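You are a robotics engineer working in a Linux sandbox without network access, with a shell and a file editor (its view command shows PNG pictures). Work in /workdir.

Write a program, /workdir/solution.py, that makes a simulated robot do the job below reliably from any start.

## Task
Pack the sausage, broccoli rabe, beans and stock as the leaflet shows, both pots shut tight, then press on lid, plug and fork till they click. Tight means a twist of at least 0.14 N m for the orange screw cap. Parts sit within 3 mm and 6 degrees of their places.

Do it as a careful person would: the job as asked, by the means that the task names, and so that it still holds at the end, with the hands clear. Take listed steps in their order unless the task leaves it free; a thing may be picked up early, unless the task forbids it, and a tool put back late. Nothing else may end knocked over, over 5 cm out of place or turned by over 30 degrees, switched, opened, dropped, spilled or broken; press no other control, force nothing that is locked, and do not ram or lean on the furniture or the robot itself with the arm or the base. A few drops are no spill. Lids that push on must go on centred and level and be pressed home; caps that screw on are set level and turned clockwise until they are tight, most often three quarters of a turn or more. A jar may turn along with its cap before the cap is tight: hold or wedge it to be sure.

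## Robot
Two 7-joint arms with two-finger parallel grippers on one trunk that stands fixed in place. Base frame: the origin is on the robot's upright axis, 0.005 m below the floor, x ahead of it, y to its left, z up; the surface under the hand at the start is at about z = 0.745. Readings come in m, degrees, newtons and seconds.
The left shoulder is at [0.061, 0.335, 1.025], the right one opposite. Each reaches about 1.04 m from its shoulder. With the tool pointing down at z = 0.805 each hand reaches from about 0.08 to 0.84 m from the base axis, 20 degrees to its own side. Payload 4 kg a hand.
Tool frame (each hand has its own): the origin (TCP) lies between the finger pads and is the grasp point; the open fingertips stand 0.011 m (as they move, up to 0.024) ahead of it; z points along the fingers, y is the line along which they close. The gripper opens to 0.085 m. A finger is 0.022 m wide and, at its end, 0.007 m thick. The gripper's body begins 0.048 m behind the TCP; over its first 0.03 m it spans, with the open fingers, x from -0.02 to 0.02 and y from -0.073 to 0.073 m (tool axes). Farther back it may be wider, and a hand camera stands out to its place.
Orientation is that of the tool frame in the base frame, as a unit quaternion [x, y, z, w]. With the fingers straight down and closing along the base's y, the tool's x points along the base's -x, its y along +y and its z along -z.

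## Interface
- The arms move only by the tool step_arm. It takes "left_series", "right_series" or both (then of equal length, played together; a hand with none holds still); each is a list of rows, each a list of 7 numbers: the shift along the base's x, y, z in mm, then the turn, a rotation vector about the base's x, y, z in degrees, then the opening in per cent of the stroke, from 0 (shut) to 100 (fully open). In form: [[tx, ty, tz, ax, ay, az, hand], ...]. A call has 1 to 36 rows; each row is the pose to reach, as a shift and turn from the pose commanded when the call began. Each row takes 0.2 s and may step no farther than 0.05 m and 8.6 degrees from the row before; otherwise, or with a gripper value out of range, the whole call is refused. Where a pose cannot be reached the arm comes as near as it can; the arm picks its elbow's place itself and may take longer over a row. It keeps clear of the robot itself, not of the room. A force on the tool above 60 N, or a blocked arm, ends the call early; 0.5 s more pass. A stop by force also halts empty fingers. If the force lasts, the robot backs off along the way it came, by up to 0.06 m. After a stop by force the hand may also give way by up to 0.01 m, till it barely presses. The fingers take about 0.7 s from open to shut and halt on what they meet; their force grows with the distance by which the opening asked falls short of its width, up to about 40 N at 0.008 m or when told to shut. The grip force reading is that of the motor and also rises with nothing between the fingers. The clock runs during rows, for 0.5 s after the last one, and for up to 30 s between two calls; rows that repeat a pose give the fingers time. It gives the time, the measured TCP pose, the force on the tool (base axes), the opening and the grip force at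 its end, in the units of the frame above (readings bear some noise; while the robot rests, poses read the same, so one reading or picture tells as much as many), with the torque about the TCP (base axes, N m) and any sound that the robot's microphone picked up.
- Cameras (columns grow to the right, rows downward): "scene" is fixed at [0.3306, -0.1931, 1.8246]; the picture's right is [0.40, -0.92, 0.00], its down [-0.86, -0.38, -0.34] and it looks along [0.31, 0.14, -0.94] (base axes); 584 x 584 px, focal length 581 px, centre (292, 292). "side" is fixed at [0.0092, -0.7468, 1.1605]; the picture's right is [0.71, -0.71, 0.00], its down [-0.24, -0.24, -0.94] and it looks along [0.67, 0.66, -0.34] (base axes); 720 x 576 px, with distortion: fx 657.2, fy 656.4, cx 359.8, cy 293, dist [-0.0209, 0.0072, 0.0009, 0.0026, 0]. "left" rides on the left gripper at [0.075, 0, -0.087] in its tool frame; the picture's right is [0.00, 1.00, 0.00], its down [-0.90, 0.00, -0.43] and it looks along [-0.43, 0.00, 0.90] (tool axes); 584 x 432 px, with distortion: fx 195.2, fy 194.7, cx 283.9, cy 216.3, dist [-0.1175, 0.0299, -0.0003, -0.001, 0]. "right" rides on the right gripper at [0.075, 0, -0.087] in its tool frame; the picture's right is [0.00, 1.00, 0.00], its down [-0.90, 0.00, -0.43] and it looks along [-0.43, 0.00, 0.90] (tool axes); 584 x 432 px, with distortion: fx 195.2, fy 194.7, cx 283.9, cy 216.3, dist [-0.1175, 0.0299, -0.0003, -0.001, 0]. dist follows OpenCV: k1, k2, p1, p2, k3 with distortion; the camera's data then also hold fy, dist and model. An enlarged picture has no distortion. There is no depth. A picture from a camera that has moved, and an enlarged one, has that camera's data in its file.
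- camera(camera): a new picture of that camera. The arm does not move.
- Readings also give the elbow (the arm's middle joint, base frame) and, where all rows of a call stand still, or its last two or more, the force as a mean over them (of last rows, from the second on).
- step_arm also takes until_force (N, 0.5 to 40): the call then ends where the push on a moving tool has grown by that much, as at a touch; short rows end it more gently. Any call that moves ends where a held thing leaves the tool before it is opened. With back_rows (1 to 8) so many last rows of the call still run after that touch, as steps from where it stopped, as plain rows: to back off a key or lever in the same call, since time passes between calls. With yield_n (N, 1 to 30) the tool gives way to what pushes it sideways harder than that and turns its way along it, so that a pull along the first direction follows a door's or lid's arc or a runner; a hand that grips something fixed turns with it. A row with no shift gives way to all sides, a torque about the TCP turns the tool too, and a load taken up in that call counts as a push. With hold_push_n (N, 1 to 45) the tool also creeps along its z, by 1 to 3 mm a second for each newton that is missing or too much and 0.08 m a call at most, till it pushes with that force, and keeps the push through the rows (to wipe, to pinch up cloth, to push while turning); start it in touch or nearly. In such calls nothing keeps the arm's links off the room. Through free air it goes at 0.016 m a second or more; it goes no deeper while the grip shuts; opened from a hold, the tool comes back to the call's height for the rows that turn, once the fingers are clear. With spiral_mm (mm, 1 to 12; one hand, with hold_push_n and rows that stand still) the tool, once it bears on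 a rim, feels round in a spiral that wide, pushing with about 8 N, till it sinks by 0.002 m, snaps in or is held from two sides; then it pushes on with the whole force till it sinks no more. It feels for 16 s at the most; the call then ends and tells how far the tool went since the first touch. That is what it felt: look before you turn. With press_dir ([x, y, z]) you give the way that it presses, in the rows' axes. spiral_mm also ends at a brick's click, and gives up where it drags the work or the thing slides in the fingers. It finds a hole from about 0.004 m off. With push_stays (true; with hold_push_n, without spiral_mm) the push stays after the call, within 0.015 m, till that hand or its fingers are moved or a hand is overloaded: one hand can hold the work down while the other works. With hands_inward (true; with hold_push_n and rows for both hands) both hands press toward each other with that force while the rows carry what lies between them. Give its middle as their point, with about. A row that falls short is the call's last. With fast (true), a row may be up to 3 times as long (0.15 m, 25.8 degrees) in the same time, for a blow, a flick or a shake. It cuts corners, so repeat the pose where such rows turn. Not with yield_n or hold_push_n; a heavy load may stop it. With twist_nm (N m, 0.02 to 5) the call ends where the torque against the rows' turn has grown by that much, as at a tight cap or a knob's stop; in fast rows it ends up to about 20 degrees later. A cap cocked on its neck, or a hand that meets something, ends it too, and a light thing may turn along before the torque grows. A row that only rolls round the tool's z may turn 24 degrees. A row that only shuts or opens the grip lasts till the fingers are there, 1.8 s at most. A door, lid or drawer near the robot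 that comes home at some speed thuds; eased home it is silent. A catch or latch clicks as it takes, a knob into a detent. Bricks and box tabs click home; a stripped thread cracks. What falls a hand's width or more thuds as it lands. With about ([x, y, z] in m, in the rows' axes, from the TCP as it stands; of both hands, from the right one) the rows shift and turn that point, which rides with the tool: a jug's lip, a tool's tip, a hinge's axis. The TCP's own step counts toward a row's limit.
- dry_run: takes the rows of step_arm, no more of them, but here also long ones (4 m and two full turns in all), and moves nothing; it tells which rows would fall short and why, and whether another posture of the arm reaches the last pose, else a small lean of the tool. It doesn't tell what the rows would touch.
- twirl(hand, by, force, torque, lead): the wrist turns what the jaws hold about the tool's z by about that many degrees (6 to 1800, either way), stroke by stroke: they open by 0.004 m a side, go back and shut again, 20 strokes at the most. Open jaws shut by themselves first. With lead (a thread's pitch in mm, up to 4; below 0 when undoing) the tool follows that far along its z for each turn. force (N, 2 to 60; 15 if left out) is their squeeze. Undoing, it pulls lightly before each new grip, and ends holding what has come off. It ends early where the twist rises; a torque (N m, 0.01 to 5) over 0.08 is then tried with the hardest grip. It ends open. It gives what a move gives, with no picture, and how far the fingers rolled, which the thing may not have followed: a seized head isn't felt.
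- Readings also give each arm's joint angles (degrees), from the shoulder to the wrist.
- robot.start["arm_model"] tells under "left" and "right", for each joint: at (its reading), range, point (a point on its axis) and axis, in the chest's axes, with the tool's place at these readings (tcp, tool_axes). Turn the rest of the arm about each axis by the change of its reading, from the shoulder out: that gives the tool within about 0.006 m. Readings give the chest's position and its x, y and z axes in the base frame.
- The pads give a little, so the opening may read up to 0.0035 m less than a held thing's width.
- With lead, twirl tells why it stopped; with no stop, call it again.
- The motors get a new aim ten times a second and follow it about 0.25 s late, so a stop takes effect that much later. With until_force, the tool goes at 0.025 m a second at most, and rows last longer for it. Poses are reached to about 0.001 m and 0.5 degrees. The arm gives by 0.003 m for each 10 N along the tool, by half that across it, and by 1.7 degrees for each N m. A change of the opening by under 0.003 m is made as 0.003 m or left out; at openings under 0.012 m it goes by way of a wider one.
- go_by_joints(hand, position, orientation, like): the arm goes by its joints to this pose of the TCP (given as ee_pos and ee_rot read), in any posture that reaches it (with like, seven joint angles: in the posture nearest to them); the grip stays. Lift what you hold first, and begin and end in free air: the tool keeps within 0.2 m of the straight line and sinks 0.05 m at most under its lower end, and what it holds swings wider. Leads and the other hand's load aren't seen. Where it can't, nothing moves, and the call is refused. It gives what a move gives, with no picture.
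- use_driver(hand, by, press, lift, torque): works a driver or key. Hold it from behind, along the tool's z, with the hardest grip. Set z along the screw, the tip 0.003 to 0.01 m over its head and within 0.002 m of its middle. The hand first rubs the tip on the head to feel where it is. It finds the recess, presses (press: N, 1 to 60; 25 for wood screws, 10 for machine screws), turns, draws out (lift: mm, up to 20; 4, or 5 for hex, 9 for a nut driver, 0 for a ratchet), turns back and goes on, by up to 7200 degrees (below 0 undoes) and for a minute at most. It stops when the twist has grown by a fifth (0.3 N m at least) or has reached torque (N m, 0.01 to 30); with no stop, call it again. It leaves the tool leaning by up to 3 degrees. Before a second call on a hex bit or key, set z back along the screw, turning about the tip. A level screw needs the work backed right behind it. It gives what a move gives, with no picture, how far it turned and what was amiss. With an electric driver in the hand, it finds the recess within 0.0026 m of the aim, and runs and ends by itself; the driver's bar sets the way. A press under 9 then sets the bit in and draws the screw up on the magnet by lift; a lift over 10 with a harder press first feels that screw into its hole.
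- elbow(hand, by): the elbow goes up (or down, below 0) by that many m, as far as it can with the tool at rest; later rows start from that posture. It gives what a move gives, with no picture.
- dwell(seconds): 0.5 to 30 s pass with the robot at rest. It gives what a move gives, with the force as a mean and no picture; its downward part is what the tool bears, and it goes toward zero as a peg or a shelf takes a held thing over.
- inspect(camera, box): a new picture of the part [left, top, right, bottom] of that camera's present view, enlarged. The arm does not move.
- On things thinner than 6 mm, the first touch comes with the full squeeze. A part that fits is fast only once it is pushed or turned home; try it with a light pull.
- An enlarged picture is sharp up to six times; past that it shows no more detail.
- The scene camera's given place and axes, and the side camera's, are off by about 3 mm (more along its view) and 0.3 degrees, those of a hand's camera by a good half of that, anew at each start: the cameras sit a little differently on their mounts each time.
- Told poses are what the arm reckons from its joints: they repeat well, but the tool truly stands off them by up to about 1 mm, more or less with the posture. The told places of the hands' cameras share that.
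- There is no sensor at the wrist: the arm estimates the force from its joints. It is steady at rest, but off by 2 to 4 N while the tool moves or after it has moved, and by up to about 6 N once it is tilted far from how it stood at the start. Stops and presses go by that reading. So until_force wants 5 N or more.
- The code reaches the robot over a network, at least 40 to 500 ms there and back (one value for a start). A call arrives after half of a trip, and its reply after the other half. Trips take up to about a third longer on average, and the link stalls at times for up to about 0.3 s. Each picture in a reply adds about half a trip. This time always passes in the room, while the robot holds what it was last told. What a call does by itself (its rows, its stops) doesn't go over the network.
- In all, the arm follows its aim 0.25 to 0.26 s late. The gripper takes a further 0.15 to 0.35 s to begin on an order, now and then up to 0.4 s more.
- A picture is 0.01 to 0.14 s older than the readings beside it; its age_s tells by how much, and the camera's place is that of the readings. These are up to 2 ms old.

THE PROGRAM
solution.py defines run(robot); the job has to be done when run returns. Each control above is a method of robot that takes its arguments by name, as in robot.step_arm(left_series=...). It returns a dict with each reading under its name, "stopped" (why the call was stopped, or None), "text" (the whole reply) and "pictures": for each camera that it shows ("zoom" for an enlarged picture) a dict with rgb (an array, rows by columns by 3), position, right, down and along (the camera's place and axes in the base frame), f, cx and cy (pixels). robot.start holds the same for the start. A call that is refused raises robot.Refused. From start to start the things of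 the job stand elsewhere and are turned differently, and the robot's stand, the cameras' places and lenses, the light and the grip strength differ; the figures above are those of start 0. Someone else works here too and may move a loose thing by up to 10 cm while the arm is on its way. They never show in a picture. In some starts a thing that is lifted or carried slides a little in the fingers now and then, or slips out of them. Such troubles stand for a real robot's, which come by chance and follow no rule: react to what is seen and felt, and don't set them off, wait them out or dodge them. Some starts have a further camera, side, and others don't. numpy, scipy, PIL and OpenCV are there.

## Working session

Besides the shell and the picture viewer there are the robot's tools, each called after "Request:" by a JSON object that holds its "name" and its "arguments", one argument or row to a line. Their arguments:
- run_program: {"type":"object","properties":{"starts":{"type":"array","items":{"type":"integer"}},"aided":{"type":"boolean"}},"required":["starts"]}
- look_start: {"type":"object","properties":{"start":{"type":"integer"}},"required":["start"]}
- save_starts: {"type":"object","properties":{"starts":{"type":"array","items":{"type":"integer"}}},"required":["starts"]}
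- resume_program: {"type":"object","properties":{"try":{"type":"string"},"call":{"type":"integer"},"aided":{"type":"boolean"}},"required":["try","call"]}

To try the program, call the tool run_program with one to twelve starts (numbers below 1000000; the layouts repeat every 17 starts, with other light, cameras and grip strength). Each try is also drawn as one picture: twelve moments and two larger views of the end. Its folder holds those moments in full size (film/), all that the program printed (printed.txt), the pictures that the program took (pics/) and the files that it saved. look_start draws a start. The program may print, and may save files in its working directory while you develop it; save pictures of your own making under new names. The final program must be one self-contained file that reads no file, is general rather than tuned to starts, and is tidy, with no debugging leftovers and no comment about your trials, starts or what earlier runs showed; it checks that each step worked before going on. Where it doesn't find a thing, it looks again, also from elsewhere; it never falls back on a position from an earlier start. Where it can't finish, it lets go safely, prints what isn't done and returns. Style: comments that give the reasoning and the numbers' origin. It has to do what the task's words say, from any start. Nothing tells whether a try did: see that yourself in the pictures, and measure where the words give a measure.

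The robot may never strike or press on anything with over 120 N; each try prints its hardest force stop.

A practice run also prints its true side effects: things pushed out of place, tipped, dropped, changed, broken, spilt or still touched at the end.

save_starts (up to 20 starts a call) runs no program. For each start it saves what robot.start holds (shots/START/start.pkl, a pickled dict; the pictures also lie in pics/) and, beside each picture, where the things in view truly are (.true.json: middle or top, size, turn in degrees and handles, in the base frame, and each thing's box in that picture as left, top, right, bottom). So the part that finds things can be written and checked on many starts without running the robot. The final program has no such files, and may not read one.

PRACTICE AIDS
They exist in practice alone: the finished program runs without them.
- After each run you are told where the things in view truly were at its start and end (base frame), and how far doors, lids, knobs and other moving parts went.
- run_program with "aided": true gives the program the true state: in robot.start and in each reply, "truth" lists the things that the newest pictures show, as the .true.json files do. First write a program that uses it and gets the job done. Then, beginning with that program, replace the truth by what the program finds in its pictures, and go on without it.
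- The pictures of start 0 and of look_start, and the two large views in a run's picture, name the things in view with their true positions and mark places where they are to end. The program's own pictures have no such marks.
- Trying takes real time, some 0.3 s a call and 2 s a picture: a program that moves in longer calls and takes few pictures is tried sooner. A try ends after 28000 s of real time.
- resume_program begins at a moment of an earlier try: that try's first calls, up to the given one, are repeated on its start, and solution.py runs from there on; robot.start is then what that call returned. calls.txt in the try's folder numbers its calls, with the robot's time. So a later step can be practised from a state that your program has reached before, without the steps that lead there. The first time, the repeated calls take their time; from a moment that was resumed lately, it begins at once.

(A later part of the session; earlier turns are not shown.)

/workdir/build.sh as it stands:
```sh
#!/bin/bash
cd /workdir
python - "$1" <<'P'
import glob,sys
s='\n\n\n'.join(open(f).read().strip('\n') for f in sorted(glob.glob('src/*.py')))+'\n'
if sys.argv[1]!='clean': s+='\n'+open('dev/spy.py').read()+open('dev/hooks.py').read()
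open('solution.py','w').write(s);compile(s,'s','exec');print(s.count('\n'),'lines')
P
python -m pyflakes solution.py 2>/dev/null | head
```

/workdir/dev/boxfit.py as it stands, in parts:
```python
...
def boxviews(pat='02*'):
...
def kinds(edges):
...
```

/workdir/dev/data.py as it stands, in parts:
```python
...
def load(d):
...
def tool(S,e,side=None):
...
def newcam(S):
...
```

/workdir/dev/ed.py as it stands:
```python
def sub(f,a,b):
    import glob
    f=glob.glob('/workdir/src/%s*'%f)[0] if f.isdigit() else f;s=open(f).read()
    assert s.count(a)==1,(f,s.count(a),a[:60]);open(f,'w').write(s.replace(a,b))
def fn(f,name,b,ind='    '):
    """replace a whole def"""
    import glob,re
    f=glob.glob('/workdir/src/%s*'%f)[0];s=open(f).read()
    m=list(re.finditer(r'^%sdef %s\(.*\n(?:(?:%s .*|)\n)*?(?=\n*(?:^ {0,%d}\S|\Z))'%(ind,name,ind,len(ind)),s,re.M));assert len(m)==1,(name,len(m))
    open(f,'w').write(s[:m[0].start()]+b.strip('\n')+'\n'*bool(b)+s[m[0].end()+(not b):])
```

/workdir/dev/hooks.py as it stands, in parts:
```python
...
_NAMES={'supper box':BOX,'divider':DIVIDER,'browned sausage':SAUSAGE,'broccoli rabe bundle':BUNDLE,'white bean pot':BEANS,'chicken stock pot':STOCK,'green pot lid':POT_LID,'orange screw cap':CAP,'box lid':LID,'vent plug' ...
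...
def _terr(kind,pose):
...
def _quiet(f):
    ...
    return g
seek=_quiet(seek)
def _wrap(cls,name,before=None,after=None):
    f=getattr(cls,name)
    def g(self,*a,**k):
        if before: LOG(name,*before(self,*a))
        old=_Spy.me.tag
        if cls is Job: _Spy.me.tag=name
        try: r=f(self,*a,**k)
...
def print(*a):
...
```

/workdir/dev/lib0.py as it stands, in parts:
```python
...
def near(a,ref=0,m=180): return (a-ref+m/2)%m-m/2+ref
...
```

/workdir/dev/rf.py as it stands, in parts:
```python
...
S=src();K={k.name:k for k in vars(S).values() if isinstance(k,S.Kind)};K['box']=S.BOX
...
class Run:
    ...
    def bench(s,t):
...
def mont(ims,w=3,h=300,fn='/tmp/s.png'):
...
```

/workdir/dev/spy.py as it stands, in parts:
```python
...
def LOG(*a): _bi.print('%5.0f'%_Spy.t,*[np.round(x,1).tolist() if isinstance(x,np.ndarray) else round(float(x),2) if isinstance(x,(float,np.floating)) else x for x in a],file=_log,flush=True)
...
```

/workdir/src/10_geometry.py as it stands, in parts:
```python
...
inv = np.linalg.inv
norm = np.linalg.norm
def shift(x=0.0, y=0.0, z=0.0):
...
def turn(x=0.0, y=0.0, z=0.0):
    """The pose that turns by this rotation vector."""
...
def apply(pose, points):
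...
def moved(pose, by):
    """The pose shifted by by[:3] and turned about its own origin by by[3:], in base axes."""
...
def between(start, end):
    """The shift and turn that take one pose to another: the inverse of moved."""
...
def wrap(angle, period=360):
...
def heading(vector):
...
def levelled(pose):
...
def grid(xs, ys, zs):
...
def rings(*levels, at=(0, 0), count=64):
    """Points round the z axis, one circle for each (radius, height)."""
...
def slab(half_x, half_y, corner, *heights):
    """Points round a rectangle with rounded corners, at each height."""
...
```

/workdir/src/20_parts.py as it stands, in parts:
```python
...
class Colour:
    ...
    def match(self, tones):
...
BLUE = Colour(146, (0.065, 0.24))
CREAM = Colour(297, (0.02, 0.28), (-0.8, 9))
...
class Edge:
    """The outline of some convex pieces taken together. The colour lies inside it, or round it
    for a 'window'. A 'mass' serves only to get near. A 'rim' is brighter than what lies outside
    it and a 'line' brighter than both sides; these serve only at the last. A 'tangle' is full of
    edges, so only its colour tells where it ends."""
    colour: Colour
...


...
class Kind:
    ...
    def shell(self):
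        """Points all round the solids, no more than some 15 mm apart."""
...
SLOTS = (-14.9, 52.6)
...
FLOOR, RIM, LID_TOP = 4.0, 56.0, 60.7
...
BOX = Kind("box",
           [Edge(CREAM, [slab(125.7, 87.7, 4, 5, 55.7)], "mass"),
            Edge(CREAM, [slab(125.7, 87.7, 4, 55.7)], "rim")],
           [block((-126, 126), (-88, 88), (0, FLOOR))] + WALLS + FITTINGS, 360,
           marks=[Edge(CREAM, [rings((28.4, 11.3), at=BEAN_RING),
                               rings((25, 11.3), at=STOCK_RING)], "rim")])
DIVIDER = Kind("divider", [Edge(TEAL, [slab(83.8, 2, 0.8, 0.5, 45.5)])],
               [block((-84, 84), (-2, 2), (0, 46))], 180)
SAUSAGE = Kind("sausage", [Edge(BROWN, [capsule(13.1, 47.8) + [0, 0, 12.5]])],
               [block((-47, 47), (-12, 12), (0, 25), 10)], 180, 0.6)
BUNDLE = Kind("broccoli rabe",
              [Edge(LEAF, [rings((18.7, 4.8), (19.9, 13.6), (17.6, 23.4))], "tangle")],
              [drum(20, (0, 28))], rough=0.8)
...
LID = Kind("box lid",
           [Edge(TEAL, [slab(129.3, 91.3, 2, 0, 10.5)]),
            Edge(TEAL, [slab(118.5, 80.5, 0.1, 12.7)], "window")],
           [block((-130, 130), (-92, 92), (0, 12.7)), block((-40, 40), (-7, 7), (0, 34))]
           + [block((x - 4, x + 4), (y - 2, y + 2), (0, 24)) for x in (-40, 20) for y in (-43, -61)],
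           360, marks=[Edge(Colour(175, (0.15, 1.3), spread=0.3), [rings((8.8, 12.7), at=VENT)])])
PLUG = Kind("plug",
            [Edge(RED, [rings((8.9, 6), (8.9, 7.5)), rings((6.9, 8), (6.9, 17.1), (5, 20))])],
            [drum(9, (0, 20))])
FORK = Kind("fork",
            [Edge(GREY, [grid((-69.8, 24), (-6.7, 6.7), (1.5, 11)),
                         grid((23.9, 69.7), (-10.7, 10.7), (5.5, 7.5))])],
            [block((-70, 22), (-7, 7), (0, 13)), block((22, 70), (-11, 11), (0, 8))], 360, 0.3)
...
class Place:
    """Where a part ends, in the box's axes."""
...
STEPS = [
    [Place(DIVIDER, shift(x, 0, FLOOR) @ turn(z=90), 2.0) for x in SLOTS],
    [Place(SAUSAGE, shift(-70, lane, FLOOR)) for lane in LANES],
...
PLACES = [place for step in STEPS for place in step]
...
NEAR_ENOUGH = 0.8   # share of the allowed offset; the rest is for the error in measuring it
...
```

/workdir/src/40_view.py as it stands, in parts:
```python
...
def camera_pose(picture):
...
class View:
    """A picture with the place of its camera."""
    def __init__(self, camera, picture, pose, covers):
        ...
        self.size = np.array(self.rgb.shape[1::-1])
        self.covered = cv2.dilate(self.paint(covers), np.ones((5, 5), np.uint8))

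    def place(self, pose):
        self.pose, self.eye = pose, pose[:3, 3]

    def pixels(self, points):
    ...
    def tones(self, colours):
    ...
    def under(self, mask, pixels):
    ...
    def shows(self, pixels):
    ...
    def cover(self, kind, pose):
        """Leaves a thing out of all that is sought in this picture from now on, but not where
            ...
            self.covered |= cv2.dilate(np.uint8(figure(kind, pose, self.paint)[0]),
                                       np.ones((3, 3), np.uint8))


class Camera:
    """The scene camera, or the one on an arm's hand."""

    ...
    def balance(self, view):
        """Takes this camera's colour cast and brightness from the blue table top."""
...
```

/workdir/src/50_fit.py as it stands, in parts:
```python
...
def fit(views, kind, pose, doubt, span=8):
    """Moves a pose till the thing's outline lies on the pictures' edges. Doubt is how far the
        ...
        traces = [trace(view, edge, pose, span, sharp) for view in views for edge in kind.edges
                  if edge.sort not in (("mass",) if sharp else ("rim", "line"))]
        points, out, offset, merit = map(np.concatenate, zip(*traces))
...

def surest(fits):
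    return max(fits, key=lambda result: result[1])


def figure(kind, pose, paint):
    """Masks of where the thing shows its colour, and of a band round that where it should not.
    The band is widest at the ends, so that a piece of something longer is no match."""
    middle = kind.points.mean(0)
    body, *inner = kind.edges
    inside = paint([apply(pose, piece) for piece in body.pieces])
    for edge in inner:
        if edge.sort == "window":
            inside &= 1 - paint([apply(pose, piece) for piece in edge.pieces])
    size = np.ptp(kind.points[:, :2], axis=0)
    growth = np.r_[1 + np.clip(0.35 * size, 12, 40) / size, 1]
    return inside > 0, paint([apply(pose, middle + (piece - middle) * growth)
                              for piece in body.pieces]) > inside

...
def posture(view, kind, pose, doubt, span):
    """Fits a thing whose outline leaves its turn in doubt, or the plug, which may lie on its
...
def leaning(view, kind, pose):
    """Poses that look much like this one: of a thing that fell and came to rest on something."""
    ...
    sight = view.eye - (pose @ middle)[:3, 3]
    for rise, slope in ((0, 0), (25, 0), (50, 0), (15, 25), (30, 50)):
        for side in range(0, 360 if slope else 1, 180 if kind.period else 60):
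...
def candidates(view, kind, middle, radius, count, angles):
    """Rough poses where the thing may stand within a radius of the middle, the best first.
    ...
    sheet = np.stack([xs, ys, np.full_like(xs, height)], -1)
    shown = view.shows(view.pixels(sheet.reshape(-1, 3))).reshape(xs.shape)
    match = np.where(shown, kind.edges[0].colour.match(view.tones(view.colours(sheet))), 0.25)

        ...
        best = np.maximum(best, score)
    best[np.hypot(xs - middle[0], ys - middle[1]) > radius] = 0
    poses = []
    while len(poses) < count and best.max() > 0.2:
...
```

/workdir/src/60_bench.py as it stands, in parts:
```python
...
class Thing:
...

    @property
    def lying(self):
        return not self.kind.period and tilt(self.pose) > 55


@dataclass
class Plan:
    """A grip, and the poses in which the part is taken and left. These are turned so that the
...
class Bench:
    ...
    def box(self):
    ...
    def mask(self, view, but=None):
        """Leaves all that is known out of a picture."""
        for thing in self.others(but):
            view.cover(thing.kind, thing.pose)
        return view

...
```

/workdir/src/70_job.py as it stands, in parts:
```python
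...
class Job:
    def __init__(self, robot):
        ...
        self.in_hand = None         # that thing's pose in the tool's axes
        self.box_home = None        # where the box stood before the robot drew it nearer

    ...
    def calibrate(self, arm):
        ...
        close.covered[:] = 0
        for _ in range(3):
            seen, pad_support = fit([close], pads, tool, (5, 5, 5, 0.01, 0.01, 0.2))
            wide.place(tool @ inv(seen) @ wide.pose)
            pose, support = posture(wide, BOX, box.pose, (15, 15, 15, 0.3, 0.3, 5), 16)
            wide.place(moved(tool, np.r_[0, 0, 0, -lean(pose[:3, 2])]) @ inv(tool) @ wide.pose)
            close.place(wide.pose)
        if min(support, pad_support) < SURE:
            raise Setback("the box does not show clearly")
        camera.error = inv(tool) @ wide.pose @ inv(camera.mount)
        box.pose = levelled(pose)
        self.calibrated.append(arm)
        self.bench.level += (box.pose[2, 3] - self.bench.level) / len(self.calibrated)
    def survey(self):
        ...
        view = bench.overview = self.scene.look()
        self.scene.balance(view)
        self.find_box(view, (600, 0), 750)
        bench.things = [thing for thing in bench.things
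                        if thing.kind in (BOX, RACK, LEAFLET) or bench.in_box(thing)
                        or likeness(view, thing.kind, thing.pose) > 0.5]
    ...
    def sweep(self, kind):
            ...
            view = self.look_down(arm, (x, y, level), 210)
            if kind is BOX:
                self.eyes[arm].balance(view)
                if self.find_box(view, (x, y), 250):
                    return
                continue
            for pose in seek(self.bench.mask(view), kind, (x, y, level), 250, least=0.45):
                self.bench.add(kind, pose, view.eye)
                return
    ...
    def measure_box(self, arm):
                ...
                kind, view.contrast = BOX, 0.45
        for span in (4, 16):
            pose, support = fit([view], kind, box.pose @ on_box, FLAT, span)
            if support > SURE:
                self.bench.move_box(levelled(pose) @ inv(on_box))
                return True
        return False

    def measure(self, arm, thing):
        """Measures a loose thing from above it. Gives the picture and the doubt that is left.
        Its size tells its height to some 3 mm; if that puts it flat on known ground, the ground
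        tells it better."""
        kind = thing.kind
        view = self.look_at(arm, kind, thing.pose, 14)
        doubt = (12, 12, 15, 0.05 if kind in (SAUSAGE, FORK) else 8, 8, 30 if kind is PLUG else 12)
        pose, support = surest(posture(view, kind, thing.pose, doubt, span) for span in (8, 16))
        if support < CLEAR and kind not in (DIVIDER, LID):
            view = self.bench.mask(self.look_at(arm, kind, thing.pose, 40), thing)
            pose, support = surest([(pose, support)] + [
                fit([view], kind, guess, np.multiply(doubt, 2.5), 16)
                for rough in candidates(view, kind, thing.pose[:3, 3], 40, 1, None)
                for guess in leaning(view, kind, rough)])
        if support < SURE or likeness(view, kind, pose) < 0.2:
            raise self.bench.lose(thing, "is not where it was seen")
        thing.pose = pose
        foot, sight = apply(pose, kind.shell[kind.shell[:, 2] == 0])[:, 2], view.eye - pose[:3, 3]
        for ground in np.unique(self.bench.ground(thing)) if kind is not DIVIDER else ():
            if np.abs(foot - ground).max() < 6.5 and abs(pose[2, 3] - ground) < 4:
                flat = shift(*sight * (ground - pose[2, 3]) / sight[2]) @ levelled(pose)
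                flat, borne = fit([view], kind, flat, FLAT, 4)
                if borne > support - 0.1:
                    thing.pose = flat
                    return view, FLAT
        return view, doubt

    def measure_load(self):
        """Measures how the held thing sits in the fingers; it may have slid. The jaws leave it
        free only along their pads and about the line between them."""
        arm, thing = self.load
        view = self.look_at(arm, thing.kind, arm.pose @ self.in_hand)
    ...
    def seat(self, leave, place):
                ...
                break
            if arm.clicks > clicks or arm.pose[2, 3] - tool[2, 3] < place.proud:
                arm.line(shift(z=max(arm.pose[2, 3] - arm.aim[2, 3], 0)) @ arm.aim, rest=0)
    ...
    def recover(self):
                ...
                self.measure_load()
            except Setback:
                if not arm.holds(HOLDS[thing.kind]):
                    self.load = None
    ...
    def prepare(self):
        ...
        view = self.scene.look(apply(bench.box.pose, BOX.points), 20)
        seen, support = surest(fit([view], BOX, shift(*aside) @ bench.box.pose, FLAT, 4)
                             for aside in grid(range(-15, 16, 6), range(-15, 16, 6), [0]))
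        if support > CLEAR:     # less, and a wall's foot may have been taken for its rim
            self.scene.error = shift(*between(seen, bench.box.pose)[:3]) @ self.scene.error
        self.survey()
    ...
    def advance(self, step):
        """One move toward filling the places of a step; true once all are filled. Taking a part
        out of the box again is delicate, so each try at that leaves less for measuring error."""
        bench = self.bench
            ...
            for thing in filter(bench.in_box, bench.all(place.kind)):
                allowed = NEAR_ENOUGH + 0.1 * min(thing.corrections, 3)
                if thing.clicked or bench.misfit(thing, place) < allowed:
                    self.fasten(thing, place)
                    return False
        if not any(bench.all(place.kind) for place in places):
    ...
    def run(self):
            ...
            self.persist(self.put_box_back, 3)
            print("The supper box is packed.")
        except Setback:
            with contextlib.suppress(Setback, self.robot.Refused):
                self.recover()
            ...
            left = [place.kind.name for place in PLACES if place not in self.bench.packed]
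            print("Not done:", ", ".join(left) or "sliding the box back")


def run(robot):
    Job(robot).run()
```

```bash
cd /workdir && cat > /tmp/e.py <<'P'
import sys;sys.path.insert(0,'dev')
from ed import *
sub('20','''           [Edge(CREAM, [slab(125.7, 87.7, 4, 5, 55.7)], "mass"),
            Edge(CREAM, [slab(125.7, 87.7, 4, 55.7)], "rim")],
''','''           [Edge(CREAM, [slab(125.7, 87.7, 4, 2, 55.7)], "rim")],
''')
sub('20','''    for a 'window'. A 'mass' serves only to get near. A 'rim' is brighter than what lies outside
    it and a 'line' brighter than both sides; these serve only at the last. A 'tangle' is full of
    edges, so only its colour tells where it ends."""''','''    for a 'window'. A 'rim' is brighter than what lies outside it. A 'line' is brighter than both
    sides, and too faint to get near by. A 'tangle' is full of edges, so only its colour tells
    where it ends."""''')
sub('50','''                  if edge.sort not in (("mass",) if sharp else ("rim", "line"))]''','''                  if sharp or edge.sort != "line"]''')
fn('50','surest','''
def surest(fits):
    """The first fit that is borne out beyond doubt, else the best."""
    best = None
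    for result in fits:
        best = max(best or result, result, key=lambda result: result[1])
        if best[1] > 0.9:
            break
    return best


def hunt(view, kind, pose, doubt):
    """Fits from the pose and then from all round it, as one fit may catch on a nearby edge."""
    starts = [(pose, 4)] + [(shift(*aside) @ pose, span) for span in (16, 8) for aside in [
        (0, 0, 0), *rings((9, 0), count=6)]]
    return surest(fit([view], kind, start, doubt, span) for start, span in starts)
''','')
sub('70','''        seen, support = surest(fit([view], BOX, shift(*aside) @ bench.box.pose, FLAT, 4)
                             for aside in grid(range(-15, 16, 6), range(-15, 16, 6), [0]))
        if support > CLEAR:     # less, and a wall's foot may have been taken for its rim
''','''        seen, support = hunt(view, BOX, bench.box.pose, FLAT)
        if support > SURE:
''')
sub('70','''        for span in (4, 16):
            pose, support = fit([view], kind, box.pose @ on_box, FLAT, span)
            if support > SURE:
                self.bench.move_box(levelled(pose) @ inv(on_box))
                return True
        return False
''','''        pose, support = hunt(view, kind, box.pose @ on_box, FLAT)
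        if support > SURE:
            self.bench.move_box(levelled(pose) @ inv(on_box))
        return support > SURE
''')
sub('70','''            pose, support = posture(wide, BOX, box.pose, (15, 15, 15, 0.3, 0.3, 5), 16)
''','''            pose, support = hunt(wide, BOX, box.pose, (15, 15, 15, 0.3, 0.3, 5))
''')
sub('70','''        if min(support, pad_support) < SURE:''','''        if support < CLEAR or pad_support < SURE:''')
sub('70','''        box.pose = levelled(pose)
        self.calibrated''','''        box.pose = posture(wide, BOX, levelled(pose), FLAT, 4)[0]
        self.calibrated''')
# table only
sub('40','''class Camera:''','''    def keep_to_table(self, level):
        """Leaves out what lies over 60 mm beyond the blue table top, such as other tables."""
        blue = np.uint8(BLUE.match(self.tones(cv2.blur(self.rgb, (5, 5)))) > 0.5)
        blue = cv2.morphologyEx(blue, cv2.MORPH_OPEN, np.ones((7, 7), np.uint8))
        _, labels, stats, _ = cv2.connectedComponentsWithStats(blue)
        areas = np.r_[0, stats[1:, cv2.CC_STAT_AREA]]
        table = np.zeros_like(blue)
        if areas.any():
            hull = cv2.convexHull(cv2.findNonZero(np.uint8(areas[labels] > areas.max() / 20)))
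            margin = 60 * self.picture["f"] / (self.eye[2] - level)
            cv2.polylines(cv2.fillConvexPoly(table, hull, 1), [hull], True, 1, int(2 * margin))
        self.covered |= 1 - table
        return self


class Camera:''')
sub('40','''np.ones((3, 3), np.uint8))


    def keep''','''np.ones((3, 3), np.uint8))

    def keep''')
P
python /tmp/e.py; cd dev; export OMP_NUM_THREADS=1; cat > /tmp/t.py <<'P'
import sys;sys.path.insert(0,'/workdir/dev')
from boxfit import *
rng=np.random.default_rng(0);o=[]
for v in boxviews():
    if v.r['tag'] in('calibrate',''):
        for i in range(4):
            g=S.moved(v.T,np.r_[rng.normal(size=2)*7,rng.uniform(-10,10)*bool(v.r['tag']),0,0,rng.normal()])
            Q,s=S.hunt(v,S.BOX,g,(15,15,15,.3,.3,5) if v.r['tag'] else S.FLAT);e=S.norm(S.between(v.T,Q)[:3])
            if s<.9 or e>2.5 and v.r['tag']: print(v.run,v.n,v.r['tag'],round(s,2),round(e,1))
    else:
        Q,s=S.hunt(v,S.DIVIDED_BOX if v.screens else S.BOX,v.T,S.FLAT)
        if s<.8: print(v.run,v.n,v.r['tag'],round(s,2))
ims=[]
for d in sorted(glob.glob('/workdir/shots/*'))[:18]:
    st=pickle.load(open(d+'/start.pkl','rb'));p=st['pictures']['scene'];c=newcam(S);v=S.View(c,p,S.camera_pose(p),[]);c.balance(v);v.keep_to_table(740);im=p['rgb'].copy();im[v.covered>0]=im[v.covered>0]//2+[60,0,60];ims.append(im)
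mont(ims,6,200)
P
time python /tmp/t.py
```

```text
020_start0 20 calibrate 0.98 4.1
020_start0 25  0.87 7.3
020_start0 25  0.86 7.3
020_start0 25  0.86 7.2
020_start0 25  0.86 7.3
020_start2 24  0.48 10.4
020_start2 24  0.48 10.3
020_start2 24  0.47 2.8
020_start2 24  0.48 10.4
020_start7 346 measure_box 0.45
020_start7 351 measure_box 0.45
020_start7 356 measure_box 0.48
021_start0 25  0.86 7.3
021_start0 25  0.86 7.3
021_start0 25  0.86 7.3
021_start0 25  0.86 7.2
021_start2 24  0.47 2.8
021_start2 24  0.48 10.4
021_start2 24  0.48 10.4
021_start2 24  0.48 10.4
022_start0 20 calibrate 0.97 4.1
022_start0 25  0.86 7.3
022_start0 25  0.86 7.3
022_start0 25  0.86 7.3
022_start0 25  0.86 7.3
022_start1 25  0.76 6.1
022_start2 24  0.48 10.4
022_start2 24  0.47 2.8
022_start2 24  0.64 10.0
022_start2 24  0.62 10.1
022_start7 399 measure_box 0.47
real	0m21.316s
user	0m20.871s
sys	0m0.332s
```

View /tmp/s.png

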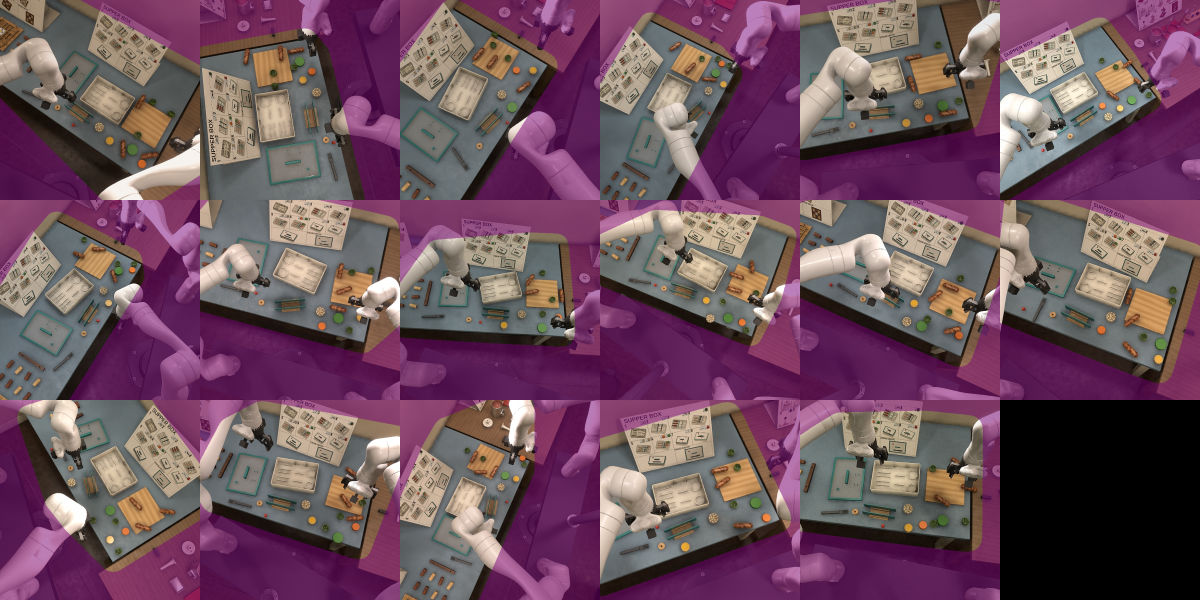

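```bash
cd /workdir/dev; export OMP_NUM_THREADS=1; grep -h "fit box #20 \|fit box #11 " ../runs/022_start0/log.txt | sed -n '5p;11p'; cat > /tmp/t.py <<'P'
import sys;sys.path.insert(0,'/workdir/dev')
from boxfit import *
for v in boxviews('02[12]*'):
    if v.r['tag']=='':
        o=[]
        for h,z in((125.7,2),(126,4),(126,5),(125.7,4),(125.7,6)):
            k=kinds([S.Edge(S.CREAM,[np.vstack([S.slab(125.7,87.7,4,55.7),S.slab(h,h-38,4,z)])],'rim')])[0]
            Q,s=S.hunt(v,k,v.T,S.FLAT);o.append(round(float(s),2))
        print(v.run,o,S.between(v.T,Q))
P
python /tmp/t.py
```

```text
   31     fit box #11 1 span 16 sup 0.99 d [-8.1, -1.1, 6.2, 0.0, 0.0, -0.2] err [0.4, 0.7, 1.3] yaw -0 tilt 0/0
   53     fit box #20 1 span 16 sup 0.98 d [-0.0, -1.1, -1.5, -0.0, 0.0, 0.1] err [0.4, -0.4, -0.2] yaw -0 tilt 0/0
021_start0 [0.86, 0.87, 0.88, 0.87, 0.85] [ 5.9  3.2  0.8  0.  -0.  -0.3]
021_start2 [0.56, 0.48, 0.55, 0.94, 0.94] [-9.8 -0.8 -1.9  0.  -0.   0.1]
021_start3 [0.93, 0.95, 0.94, 0.94, 0.95] [-3.1  3.2 -0.2 -0.  -0.   0. ]
021_start7 [0.97, 0.96, 0.97, 0.97, 0.73] [-0.6  4.2  2.3  0.   0.  -0.2]
022_start0 [0.86, 0.87, 0.87, 0.87, 0.85] [ 5.9  3.2  0.8  0.  -0.  -0.3]
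022_start1 [0.96, 0.96, 0.97, 0.96, 0.96] [-5.6  5.9 -2.1  0.  -0.  -0.3]
022_start2 [0.61, 0.48, 0.64, 0.94, 0.93] [-9.7 -0.9 -1.9  0.   0.   0.1]
022_start7 [0.97, 0.96, 0.97, 0.97, 0.74] [-0.6  4.2  2.3  0.   0.  -0.2]
```

```bash
cd /workdir && cat > /tmp/e.py <<'P'
import sys;sys.path.insert(0,'dev')
from ed import *
sub('20','slab(125.7, 87.7, 4, 2, 55.7)','slab(125.7, 87.7, 4, 4, 55.7)')
sub('40','''over 60 mm beyond''','''over 40 mm beyond''')
sub('40','''        table = np.zeros_like(blue)
        if areas.any():''','''        self.table = np.zeros_like(blue)
        if areas.any():''')
sub('40','''            margin = 60 * self.picture["f"] / (self.eye[2] - level)
            cv2.polylines(cv2.fillConvexPoly(table, hull, 1), [hull], True, 1, int(2 * margin))
        self.covered |= 1 - table
        return self
''','''            margin = 40 * self.picture["f"] / (self.eye[2] - level)
            cv2.polylines(cv2.fillConvexPoly(self.table, hull, 1), [hull], True, 1, int(2 * margin))
''')
sub('40','''np.ones((5, 5), np.uint8))

    def place''','''np.ones((5, 5), np.uint8))
        self.table = np.ones_like(self.covered)     # where things are sought

    def place''')
sub('50','''    shown = view.shows(view.pixels(sheet.reshape(-1, 3))).reshape(xs.shape)
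''','''    pixels = view.pixels(sheet.reshape(-1, 3))
    shown = view.shows(pixels).reshape(xs.shape)
''')
sub('50','''    best[np.hypot(xs - middle[0], ys - middle[1]) > radius] = 0
''','''    best *= view.under(view.table, pixels).reshape(xs.shape)
    best *= np.hypot(xs - middle[0], ys - middle[1]) < radius
''')
sub('70','''        self.scene.balance(view)
        self.find_box(view, (600, 0), 750)
        bench.things''','''        self.scene.balance(view)
        view.keep_to_table(bench.level)
        self.find_box(view, (600, 0), 750)
        bench.things''')
sub('70','''            if kind is BOX:
                self.eyes[arm].balance(view)
                if self.find_box(view, (x, y), 250):
                    return
                continue
''','''            if kind is BOX:
                self.eyes[arm].balance(view)
                if self.find_box(view, (x, y), 250):
                    return
                continue
            view.keep_to_table(level)
''')
sub('60','''        """Leaves all that is known out of a picture."""
        for thing in self.others(but):
            view.cover(thing.kind, thing.pose)
''','''        """Leaves all that is known out of a picture, but for what is under the box lid: something
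        may lie over that."""
        for thing in self.others(but):
            if thing in self.things or self.wanted(LID):
                view.cover(thing.kind, thing.pose)
''')
sub('70','''        for _ in range(3):
            seen, pad_support''','''        pose = box.pose
        for _ in range(3):
            seen, pad_support''')
sub('70','hunt(wide, BOX, box.pose, (15','hunt(wide, BOX, levelled(pose), (15')
fn('70','measure','''
    def measure(self, arm, thing):
        """Measures a loose thing from above it. Gives the picture and the doubt that is left.
        Its size tells its height to some 3 mm; if that puts it flat on known ground, the ground
        tells it better."""
        kind, bench = thing.kind, self.bench
        view = self.look_at(arm, kind, thing.pose, 14)
        doubt = (12, 12, 15, *(8 if free else 0.05 for free in kind.tips), 30 if kind is PLUG else 12)
        if kind is DIVIDER and not bench.in_box(thing):
            doubt = FLAT        # the rack holds it so
        pose, support = surest(posture(view, kind, thing.pose, doubt, span) for span in (8, 16))
        if support < CLEAR and kind not in (DIVIDER, LID):
            wider = bench.mask(self.look_at(arm, kind, thing.pose, 40), thing)
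            for rough in candidates(wider, kind, thing.pose[:3, 3], 40, 1, None):
                other = surest(fit([wider], kind, guess, np.multiply(doubt, 2.5), 16)
                               for guess in leaning(wider, kind, rough))
                if other[1] > max(support, CLEAR - 0.1):
                    view, (pose, support) = wider, other
        if support < SURE or likeness(view, kind, pose) < 0.2:
            raise bench.lose(thing, "is not where it was seen")
        thing.pose = pose
        foot, sight = apply(pose, kind.shell[kind.shell[:, 2] == 0])[:, 2], view.eye - pose[:3, 3]
        for ground in np.unique(bench.ground(thing)) if kind is not DIVIDER else ():
            if np.abs(foot - ground).max() < 6.5 and abs(pose[2, 3] - ground) < 5:
                flat = shift(*sight * (ground - pose[2, 3]) / sight[2]) @ levelled(pose)
                flat, borne = fit([view], kind, flat, FLAT, 4)
                if borne > support - 0.2:
                    thing.pose = flat
                    return view, FLAT
        return view, doubt
''')
sub('20','''    @property
    def height(self):''','''    @property
    def tips(self):
        """Whether its outline tells how it is tipped about its length, and about its width."""
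        return self not in (SAUSAGE, FORK, DIVIDER, BUNDLE), self is not BUNDLE

    @property
    def height(self):''')
sub('50','''    for rise, slope in ((0, 0), (25, 0), (50, 0), (15, 25), (30, 50)):''','''    for rise, slope in [(0, 0), (25, 0), (50, 0)] + [(15, 25), (30, 50)] * any(kind.tips):''')
sub('20','[Place(DIVIDER, shift(x, 0, FLOOR) @ turn(z=90), 2.0) for x in SLOTS]','[Place(DIVIDER, shift(x, 0, FLOOR) @ turn(z=90)) for x in SLOTS]')
sub('70','''            if arm.clicks > clicks or arm.pose[2, 3] - tool[2, 3] < place.proud:''','''            # A divider that is two thirds down its slots drops the rest, however it has slid.
            if arm.clicks > clicks or arm.pose[2, 3] - tool[2, 3] < (
                    15 if thing.kind is DIVIDER else place.proud):''')
sub('dev/hooks.py','''seek=_quiet(seek)''','''seek=_quiet(seek)
_lkn=likeness;_post=posture
def posture(*a): r=_post(*a);posture.s=r[1];return r
def likeness(v,k,P):
    r=_lkn(v,k,P)
    if _depth[0]: LOG('    fit rate',k.name,'#%d'%v.n,'like',r,'sup',posture.s,'score',r*(.5+posture.s),_terr(k,P))
    return r''')
P
python /tmp/e.py; ./build.sh dev; cd dev;  OMP_NUM_THREADS=1 python surv.py 02
```

```text
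1990 lines
022_start7 L7 bean 49(24 8s
022_start2 L2 8s
022_start1 L1 9s
022_start0 L0 9s
021_start3 L3 sausa[-80, 61, 0] saus 42(32 8s
```

```bash
cd /workdir && ls runs/022_start7 runs/022_start7/film; cat runs/022_start7/printed.txt | head -5; du -sh runs; df -h /workdir | tail -1; cd dev; python - <<'P'
from rf import *
R=Run('022_start7')
print([(t['name'],t['centre'],t['yaw'],t['tilt']) for t in R.E[436][1]['truth']])
P
```

```text
runs/022_start7:
bench.pkl
calls.txt
film
film.png
fits.pkl
log.txt
pics
printed.txt
solution.py
spy.pkl

runs/022_start7/film:
00_0s.png
01_32s.png
02_77s.png
03_114s.png
04_164s.png
05_222s.png
06_359s.png
07_504s.png
08_660s.png
09_740s.png
10_768s.png
11_799s.png
Not done: plug, fork
1.1G	runs
/dev/vda        252G  2.6G   79G   4% /
[('supper box', [0.662, 0.082, 0.768], -96.0, 0), ('divider', [0.664, 0.097, 0.767], 84.0, 0), ('divider', [0.657, 0.029, 0.767], 84.0, 0), ('browned sausage', [0.67, 0.151, 0.757], 84.0, 0), ('broccoli rabe bundle', [0.608, 0.069, 0.758], 96.0, 0), ('browned sausage', [0.615, 0.155, 0.757], 84.0, 90), ('broccoli rabe bundle', [0.66, 0.062, 0.758], 38.0, 0), ('browned sausage', [0.725, 0.146, 0.757], 84.0, 0), ('broccoli rabe bundle', [0.716, 0.058, 0.758], -145.0, 0), ('white bean pot', [0.693, -0.011, 0.762], 30.0, 0), ('chicken stock pot', [0.612, -0.002, 0.766], -143.0, 0), ('green pot lid', [0.693, -0.011, 0.778], -62.0, 0), ('orange screw cap', [0.612, -0.002, 0.785], -177.0, 0), ('box lid', [0.662, 0.082, 0.805], -96.0, 0), ('vent plug', [0.646, 0.096, 0.809], 69.0, 98), ('travel fork', [0.566, 0.466, 0.747], 1.0, 0)]
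```

```bash
cd /workdir && cat > /tmp/e.py <<'P'
import sys;sys.path.insert(0,'dev')
from ed import *
sub('70','''        out of the box again is delicate, so each try at that leaves less for measuring error."""''','''        out of the box again is delicate, so after some tries it stays, and is reported."""''')
sub('70','''                allowed = NEAR_ENOUGH + 0.1 * min(thing.corrections, 3)
                if thing.clicked or bench.misfit(thing, place) < allowed:
                    self.fasten(thing, place)
''','''                misfit = 0 if thing.clicked else bench.misfit(thing, place)
                if misfit < NEAR_ENOUGH + 0.1 * min(thing.corrections, 3) ** 2:
                    self.flaws[place] = misfit > 1
                    self.fasten(thing, place)
''')
sub('70','''        self.box_home = None  ''','''        self.flaws = {}             # for each place, whether its part had to be left off it
        self.box_home = None  ''')
sub('70','''            print("The supper box is packed.")
        except Setback:
''','''        except Setback:
''')
sub('70','''            print("Not done:", ", ".join(left) or "sliding the box back")
''','''            print("Not done:", ", ".join(left) or "sliding the box back")
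        for place in filter(self.flaws.get, PLACES):
            print(f"Not done: a {place.kind.name} sits a little off its place")
''')
open('dev/hooks.py','a').write('''_jr=Job.run
def _judged(s):
    _jr(s);T=s.robot.camera(camera='scene').get('truth')
    if not T: return
    B=[t for t in T if t['name']=='supper box'][0];by=B['yaw'];by+=np.clip(wrap(heading(s.bench.box.pose[:3,0])-by),-.5,.5);o=[]
    for t in T:
        k=_NAMES[t['name']]
        if k is BOX: continue
        r=apply(turn(z=-by),(np.array(t['centre'])-B['centre'])*1000)+[0,0,28-t['size'][2]*500];e=min([r-p.pose[:3,3] for p in PLACES if p.kind is k],key=norm);y=wrap(t['yaw']-B['yaw'],k.period or 1e-3)
        if norm(e)>2 or abs(y)>2 or t['tilt']>2 and k is not SAUSAGE: o.append('%s%s y%d t%d'%(k.name[:5],np.round(e,1).tolist(),y,t['tilt']) if norm(e)<30 else k.name[:3])
    LOG('PRINT JUDGE',len(T),*o)
Job.run=_judged
''')
sub('dev/sum.py',"[:70]))","[:200 if 'JUDGE' in l else 60]))")
P
python /tmp/e.py; ./build.sh dev
```

```text
2005 lines
```

Request:
{"name": "run_program", "arguments": {
  "starts": [1,2,3,4,5,7],
  "aided": true
}}

```text
start 1: the program ran to its end; ended at 812 s after 443 calls; force stops 0; side effects: none; picture: runs/023_start1/film.png
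truly, at the start (base frame, m): supper box middle [0.746, 0.083, 0.759], turned -91.0 degrees; divider middle [0.537, 0.128, 0.759], turned -2.0 degrees; divider middle [0.577, 0.127, 0.759], turned -2.0 degrees; browned sausage middle [0.654, -0.27, 0.755], turned -96.0 degrees; broccoli rabe bundle middle [0.596, -0.172, 0.749], turned 77.0 degrees; browned sausage middle [0.564, -0.273, 0.743], turned -178.0 degrees; broccoli rabe bundle middle [0.72, -0.081, 0.75], turned -173.0 degrees; browned sausage middle [0.851, -0.291, 0.743], turned -107.0 degrees; broccoli rabe bundle middle [0.716, -0.158, 0.757], turned 133.0 degrees; white bean pot middle [0.502, -0.001, 0.749], turned -179.0 degrees; chicken stock pot middle [0.562, -0.085, 0.753], turned -176.0 degrees; green pot lid middle [0.557, -0.204, 0.738], turned 174.0 degrees; orange screw cap middle [0.5, -0.13, 0.738], turned -91.0 degrees; box lid middle [0.695, 0.334, 0.748], turned -2.0 degrees; vent plug middle [0.47, 0.277, 0.739], turned -117.0 degrees; travel fork middle [0.502, 0.394, 0.737], turned -87.0 degrees
truly, at the end (base frame, m): supper box middle [0.747, 0.082, 0.759], turned -91.0 degrees; divider middle [0.747, 0.096, 0.758], turned 89.0 degrees; divider middle [0.746, 0.028, 0.758], turned 89.0 degrees; browned sausage middle [0.694, 0.152, 0.747], turned -91.0 degrees; broccoli rabe bundle middle [0.693, 0.063, 0.749], turned 86.0 degrees; browned sausage middle [0.748, 0.15, 0.747], turned 88.0 degrees; broccoli rabe bundle middle [0.801, 0.06, 0.749], turned 169.0 degrees; browned sausage middle [0.805, 0.15, 0.748], turned -91.0 degrees; broccoli rabe bundle middle [0.747, 0.062, 0.749], turned 177.0 degrees; white bean pot middle [0.786, -0.008, 0.753], turned 150.0 degrees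; chicken stock pot middle [0.703, -0.006, 0.757], turned 148.0 degrees; green pot lid middle [0.786, -0.008, 0.769], turned -147.0 degrees; orange screw cap middle [0.703, -0.006, 0.776], turned 146.0 degrees; box lid middle [0.695, 0.334, 0.748], turned -2.0 degrees; vent plug middle [0.47, 0.277, 0.739], turned -117.0 degrees; travel fork middle [0.502, 0.394, 0.737], turned -87.0 degrees
Not done: green lid, box lid, plug, fork

start 2: the program ran to its end; ended at 795 s after 425 calls; force stops 0; side effects: none; picture: runs/023_start2/film.png
truly, at the start (base frame, m): supper box middle [0.558, 0.132, 0.769], turned -83.0 degrees; divider middle [0.369, 0.15, 0.769], turned 17.0 degrees; divider middle [0.407, 0.161, 0.769], turned 17.0 degrees; browned sausage middle [0.57, -0.097, 0.766], turned -71.0 degrees; broccoli rabe bundle middle [0.626, -0.215, 0.767], turned 145.0 degrees; browned sausage middle [0.651, -0.059, 0.766], turned 103.0 degrees; broccoli rabe bundle middle [0.407, -0.286, 0.755], turned 139.0 degrees; browned sausage middle [0.755, -0.106, 0.762], turned 31.0 degrees; broccoli rabe bundle middle [0.471, -0.078, 0.755], turned 6.0 degrees; white bean pot middle [0.343, -0.072, 0.759], turned 155.0 degrees; chicken stock pot middle [0.418, 0.008, 0.763], turned -87.0 degrees; green pot lid middle [0.406, -0.159, 0.749], turned -113.0 degrees; orange screw cap middle [0.433, -0.241, 0.749], turned -65.0 degrees; box lid middle [0.498, 0.385, 0.758], turned 14.0 degrees; vent plug middle [0.321, 0.323, 0.751], turned -130.0 degrees; travel fork middle [0.284, 0.416, 0.748], turned 116.0 degrees
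truly, at the end (base frame, m): supper box middle [0.559, 0.131, 0.769], turned -83.0 degrees; divider middle [0.557, 0.146, 0.768], turned 97.0 degrees; divider middle [0.567, 0.078, 0.768], turned 97.0 degrees; browned sausage middle [0.551, 0.199, 0.758], turned -83.0 degrees; broccoli rabe bundle middle [0.509, 0.106, 0.759], turned -174.0 degrees; browned sausage middle [0.497, 0.193, 0.758], turned 97.0 degrees; broccoli rabe bundle middle [0.616, 0.118, 0.759], turned -172.0 degrees; browned sausage middle [0.606, 0.207, 0.758], turned 97.0 degrees; broccoli rabe bundle middle [0.562, 0.112, 0.759], turned 12.0 degrees; white bean pot middle [0.61, 0.047, 0.763], turned 158.0 degrees; chicken stock pot middle [0.402, -0.035, 0.761], turned -20.0 degrees; green pot lid middle [0.406, -0.159, 0.749], turned -113.0 degrees; orange screw cap middle [0.433, -0.241, 0.749], turned -65.0 degrees; box lid middle [0.498, 0.385, 0.758], turned 14.0 degrees; vent plug middle [0.321, 0.323, 0.751], turned -130.0 degrees; travel fork middle [0.284, 0.416, 0.748], turned 116.0 degrees
Not done: stock pot, green lid, orange cap, box lid, plug, fork

start 3: the program ran to its end; ended at 1707 s after 1148 calls; force stops 0; side effects: cork trivet leaflet was pushed out of place; picture: runs/023_start3/film.png
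truly, at the start (base frame, m): supper box middle [0.607, 0.002, 0.773], turned -94.0 degrees; divider middle [0.419, 0.044, 0.773], turned -9.0 degrees; divider middle [0.459, 0.038, 0.773], turned -9.0 degrees; browned sausage middle [0.405, -0.342, 0.758], turned 127.0 degrees; broccoli rabe bundle middle [0.406, -0.199, 0.763], turned 54.0 degrees; browned sausage middle [0.545, -0.193, 0.77], turned 150.0 degrees; broccoli rabe bundle middle [0.707, -0.29, 0.759], turned -146.0 degrees; browned sausage middle [0.627, -0.255, 0.77], turned -90.0 degrees; broccoli rabe bundle middle [0.485, -0.291, 0.771], turned -90.0 degrees; white bean pot middle [0.35, -0.102, 0.763], turned 7.0 degrees; chicken stock pot middle [0.458, -0.101, 0.767], turned 158.0 degrees; green pot lid middle [0.361, -0.183, 0.753], turned -110.0 degrees; orange screw cap middle [0.391, -0.382, 0.753], turned -115.0 degrees; box lid middle [0.557, 0.281, 0.762], turned 89.0 degrees; vent plug middle [0.38, 0.38, 0.755], turned 131.0 degrees; travel fork middle [0.387, 0.281, 0.752], turned 80.0 degrees
truly, at the end (base frame, m): supper box middle [0.607, -0.002, 0.773], turned -94.0 degrees; divider middle [0.603, -0.055, 0.772], turned -94.0 degrees; divider middle [0.609, 0.012, 0.772], turned 86.0 degrees; browned sausage middle [0.667, 0.063, 0.762], turned -95.0 degrees; broccoli rabe bundle middle [0.605, -0.022, 0.763], turned 109.0 degrees; browned sausage middle [0.613, 0.068, 0.762], turned -94.0 degrees; broccoli rabe bundle middle [0.659, -0.025, 0.763], turned -105.0 degrees; browned sausage middle [0.558, 0.072, 0.762], turned -94.0 degrees; broccoli rabe bundle middle [0.552, -0.017, 0.763], turned -55.0 degrees; white bean pot middle [0.64, -0.094, 0.767], turned 18.0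 degrees; chicken stock pot middle [0.558, -0.088, 0.771], turned 108.0 degrees; green pot lid middle [0.64, -0.094, 0.783], turned -86.0 degrees; orange screw cap middle [0.558, -0.088, 0.79], turned -140.0 degrees; box lid middle [0.607, -0.002, 0.81], turned -94.0 degrees; vent plug middle [0.63, 0.099, 0.815], turned 86.0 degrees; travel fork middle [0.387, 0.281, 0.752], turned 80.0 degrees
Not done: plug, fork

start 4: the program ran to its end; ended at 583 s after 266 calls; force stops 0; side effects: none; picture: runs/023_start4/film.png
truly, at the start (base frame, m): supper box middle [0.741, 0.306, 0.77], turned 104.0 degrees; divider middle [0.503, 0.309, 0.77], turned 9.0 degrees; divider middle [0.543, 0.315, 0.77], turned 9.0 degrees; browned sausage middle [0.667, 0.077, 0.766], turned 162.0 degrees; broccoli rabe bundle middle [0.943, -0.012, 0.756], turned 117.0 degrees; browned sausage middle [0.54, 0.004, 0.754], turned 79.0 degrees; broccoli rabe bundle middle [0.877, -0.041, 0.768], turned 26.0 degrees; browned sausage middle [0.775, 0.164, 0.754], turned -161.0 degrees; broccoli rabe bundle middle [0.629, -0.017, 0.756], turned -84.0 degrees; white bean pot middle [0.62, 0.174, 0.76], turned 39.0 degrees; chicken stock pot middle [0.575, -0.132, 0.764], turned -92.0 degrees; green pot lid middle [0.65, -0.106, 0.749], turned 108.0 degrees; orange screw cap middle [0.539, 0.176, 0.749], turned 45.0 degrees; box lid middle [0.62, 0.592, 0.759], turned 105.0 degrees; vent plug middle [0.396, 0.574, 0.751], turned 136.0 degrees; travel fork middle [0.443, 0.505, 0.748], turned 15.0 degrees
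truly, at the end (base frame, m): supper box middle [0.708, 0.333, 0.77], turned 104.0 degrees; divider middle [0.696, 0.385, 0.769], turned 104.0 degrees; divider middle [0.712, 0.319, 0.769], turned 104.0 degrees; browned sausage middle [0.725, 0.265, 0.758], turned 104.0 degrees; broccoli rabe bundle middle [0.943, -0.012, 0.756], turned 117.0 degrees; browned sausage middle [0.673, 0.252, 0.758], turned 104.0 degrees; broccoli rabe bundle middle [0.877, -0.041, 0.768], turned 26.0 degrees; browned sausage middle [0.775, 0.164, 0.754], turned -161.0 degrees; broccoli rabe bundle middle [0.629, -0.017, 0.756], turned -84.0 degrees; white bean pot middle [0.62, 0.174, 0.76], turned 39.0 degrees; chicken stock pot middle [0.575, -0.132, 0.764], turned -92.0 degrees; green pot lid middle [0.65, -0.106, 0.749], turned 108.0 degrees; orange screw cap middle [0.539, 0.176, 0.749], turned 45.0 degrees; box lid middle [0.62, 0.592, 0.759], turned 105.0 degrees; vent plug middle [0.396, 0.574, 0.751], turned 136.0 degrees; travel fork middle [0.443, 0.505, 0.748], turned 15.0 degrees
Not done: sausage, broccoli rabe, broccoli rabe, broccoli rabe, bean pot, stock pot, green lid, orange cap, box lid, plug, fork

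start 5: the program ran to its end; ended at 2014 s after 1041 calls; force stops 0; side effects: none; picture: runs/023_start5/film.png
truly, at the start (base frame, m): supper box middle [0.711, 0.108, 0.759], turned -82.0 degrees; divider middle [0.536, 0.086, 0.759], turned -6.0 degrees; divider middle [0.576, 0.081, 0.759], turned -6.0 degrees; browned sausage middle [0.744, -0.259, 0.756], turned 141.0 degrees; broccoli rabe bundle middle [0.493, -0.12, 0.745], turned 143.0 degrees; browned sausage middle [0.913, -0.228, 0.75], turned 154.0 degrees; broccoli rabe bundle middle [0.566, -0.333, 0.745], turned -104.0 degrees; browned sausage middle [0.759, -0.121, 0.756], turned 111.0 degrees; broccoli rabe bundle middle [0.612, -0.173, 0.745], turned 100.0 degrees; white bean pot middle [0.455, 0.134, 0.749], turned -96.0 degrees; chicken stock pot middle [0.545, -0.256, 0.753], turned -2.0 degrees; green pot lid middle [0.608, -0.102, 0.739], turned -180.0 degrees; orange screw cap middle [0.645, -0.245, 0.739], turned 106.0 degrees; box lid middle [0.639, 0.397, 0.748], turned 180.0 degrees; vent plug middle [0.409, 0.387, 0.741], turned 59.0 degrees; travel fork middle [0.466, 0.352, 0.738], turned -87.0 degrees
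truly, at the end (base frame, m): supper box middle [0.71, 0.108, 0.759], turned -82.0 degrees; divider middle [0.707, 0.122, 0.758], turned 98.0 degrees; divider middle [0.716, 0.055, 0.758], turned -82.0 degrees; browned sausage middle [0.645, 0.169, 0.748], turned -82.0 degrees; broccoli rabe bundle middle [0.658, 0.081, 0.749], turned 151.0 degrees; browned sausage middle [0.752, 0.184, 0.748], turned -82.0 degrees; broccoli rabe bundle middle [0.711, 0.088, 0.749], turned -36.0 degrees; browned sausage middle [0.699, 0.177, 0.748], turned 98.0 degrees; broccoli rabe bundle middle [0.765, 0.096, 0.749], turned 95.0 degrees; white bean pot middle [0.762, 0.026, 0.753], turned -117.0 degrees; chicken stock pot middle [0.68, 0.014, 0.757], turned -13.0 degrees; green pot lid middle [0.762, 0.026, 0.769], turned 154.0 degrees; orange screw cap middle [0.68, 0.014, 0.776], turned -72.0 degrees; box lid middle [0.71, 0.108, 0.797], turned -82.0 degrees; vent plug middle [0.455, 0.058, 0.741], turned -15.0 degrees; travel fork middle [0.466, 0.352, 0.738], turned -87.0 degrees
Not done: plug, fork

start 7: the program ran to its end; ended at 1519 s after 989 calls; force stops 0; side effects: none; picture: runs/023_start7/film.png
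truly, at the start (base frame, m): supper box middle [0.664, 0.083, 0.768], turned -96.0 degrees; divider middle [0.471, 0.076, 0.768], turned 9.0 degrees; divider middle [0.511, 0.082, 0.768], turned 9.0 degrees; browned sausage middle [0.552, -0.162, 0.765], turned 79.0 degrees; broccoli rabe bundle middle [0.657, -0.23, 0.766], turned 72.0 degrees; browned sausage middle [0.64, -0.13, 0.765], turned -163.0 degrees; broccoli rabe bundle middle [0.367, -0.281, 0.754], turned 30.0 degrees; browned sausage middle [0.723, -0.223, 0.765], turned 82.0 degrees; broccoli rabe bundle middle [0.789, -0.261, 0.754], turned 177.0 degrees; white bean pot middle [0.472, -0.07, 0.758], turned 2.0 degrees; chicken stock pot middle [0.391, -0.157, 0.762], turned -109.0 degrees; green pot lid middle [0.472, -0.162, 0.748], turned -96.0 degrees; orange screw cap middle [0.393, -0.324, 0.748], turned -138.0 degrees; box lid middle [0.658, 0.323, 0.757], turned -6.0 degrees; vent plug middle [0.404, 0.013, 0.75], turned 159.0 degrees; travel fork middle [0.566, 0.466, 0.747], turned 1.0 degrees
truly, at the end (base frame, m): supper box middle [0.662, 0.082, 0.768], turned -96.0 degrees; divider middle [0.663, 0.097, 0.767], turned 84.0 degrees; divider middle [0.657, 0.029, 0.767], turned 84.0 degrees; browned sausage middle [0.669, 0.151, 0.757], turned 84.0 degrees; broccoli rabe bundle middle [0.608, 0.069, 0.758], turned 96.0 degrees; browned sausage middle [0.616, 0.157, 0.757], turned -96.0 degrees; broccoli rabe bundle middle [0.66, 0.062, 0.758], turned 39.0 degrees; browned sausage middle [0.724, 0.146, 0.757], turned 84.0 degrees; broccoli rabe bundle middle [0.715, 0.057, 0.758], turned -143.0 degrees; white bean pot middle [0.693, -0.011, 0.762], turned 26.0 degrees; chicken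 stock pot middle [0.611, -0.003, 0.766], turned -140.0 degrees; green pot lid middle [0.693, -0.011, 0.778], turned -54.0 degrees; orange screw cap middle [0.611, -0.003, 0.785], turned -173.0 degrees; box lid middle [0.662, 0.082, 0.805], turned -96.0 degrees; vent plug middle [0.743, 0.107, 0.81], turned 169.0 degrees; travel fork middle [0.566, 0.466, 0.747], turned 1.0 degrees
Not done: plug, fork
```

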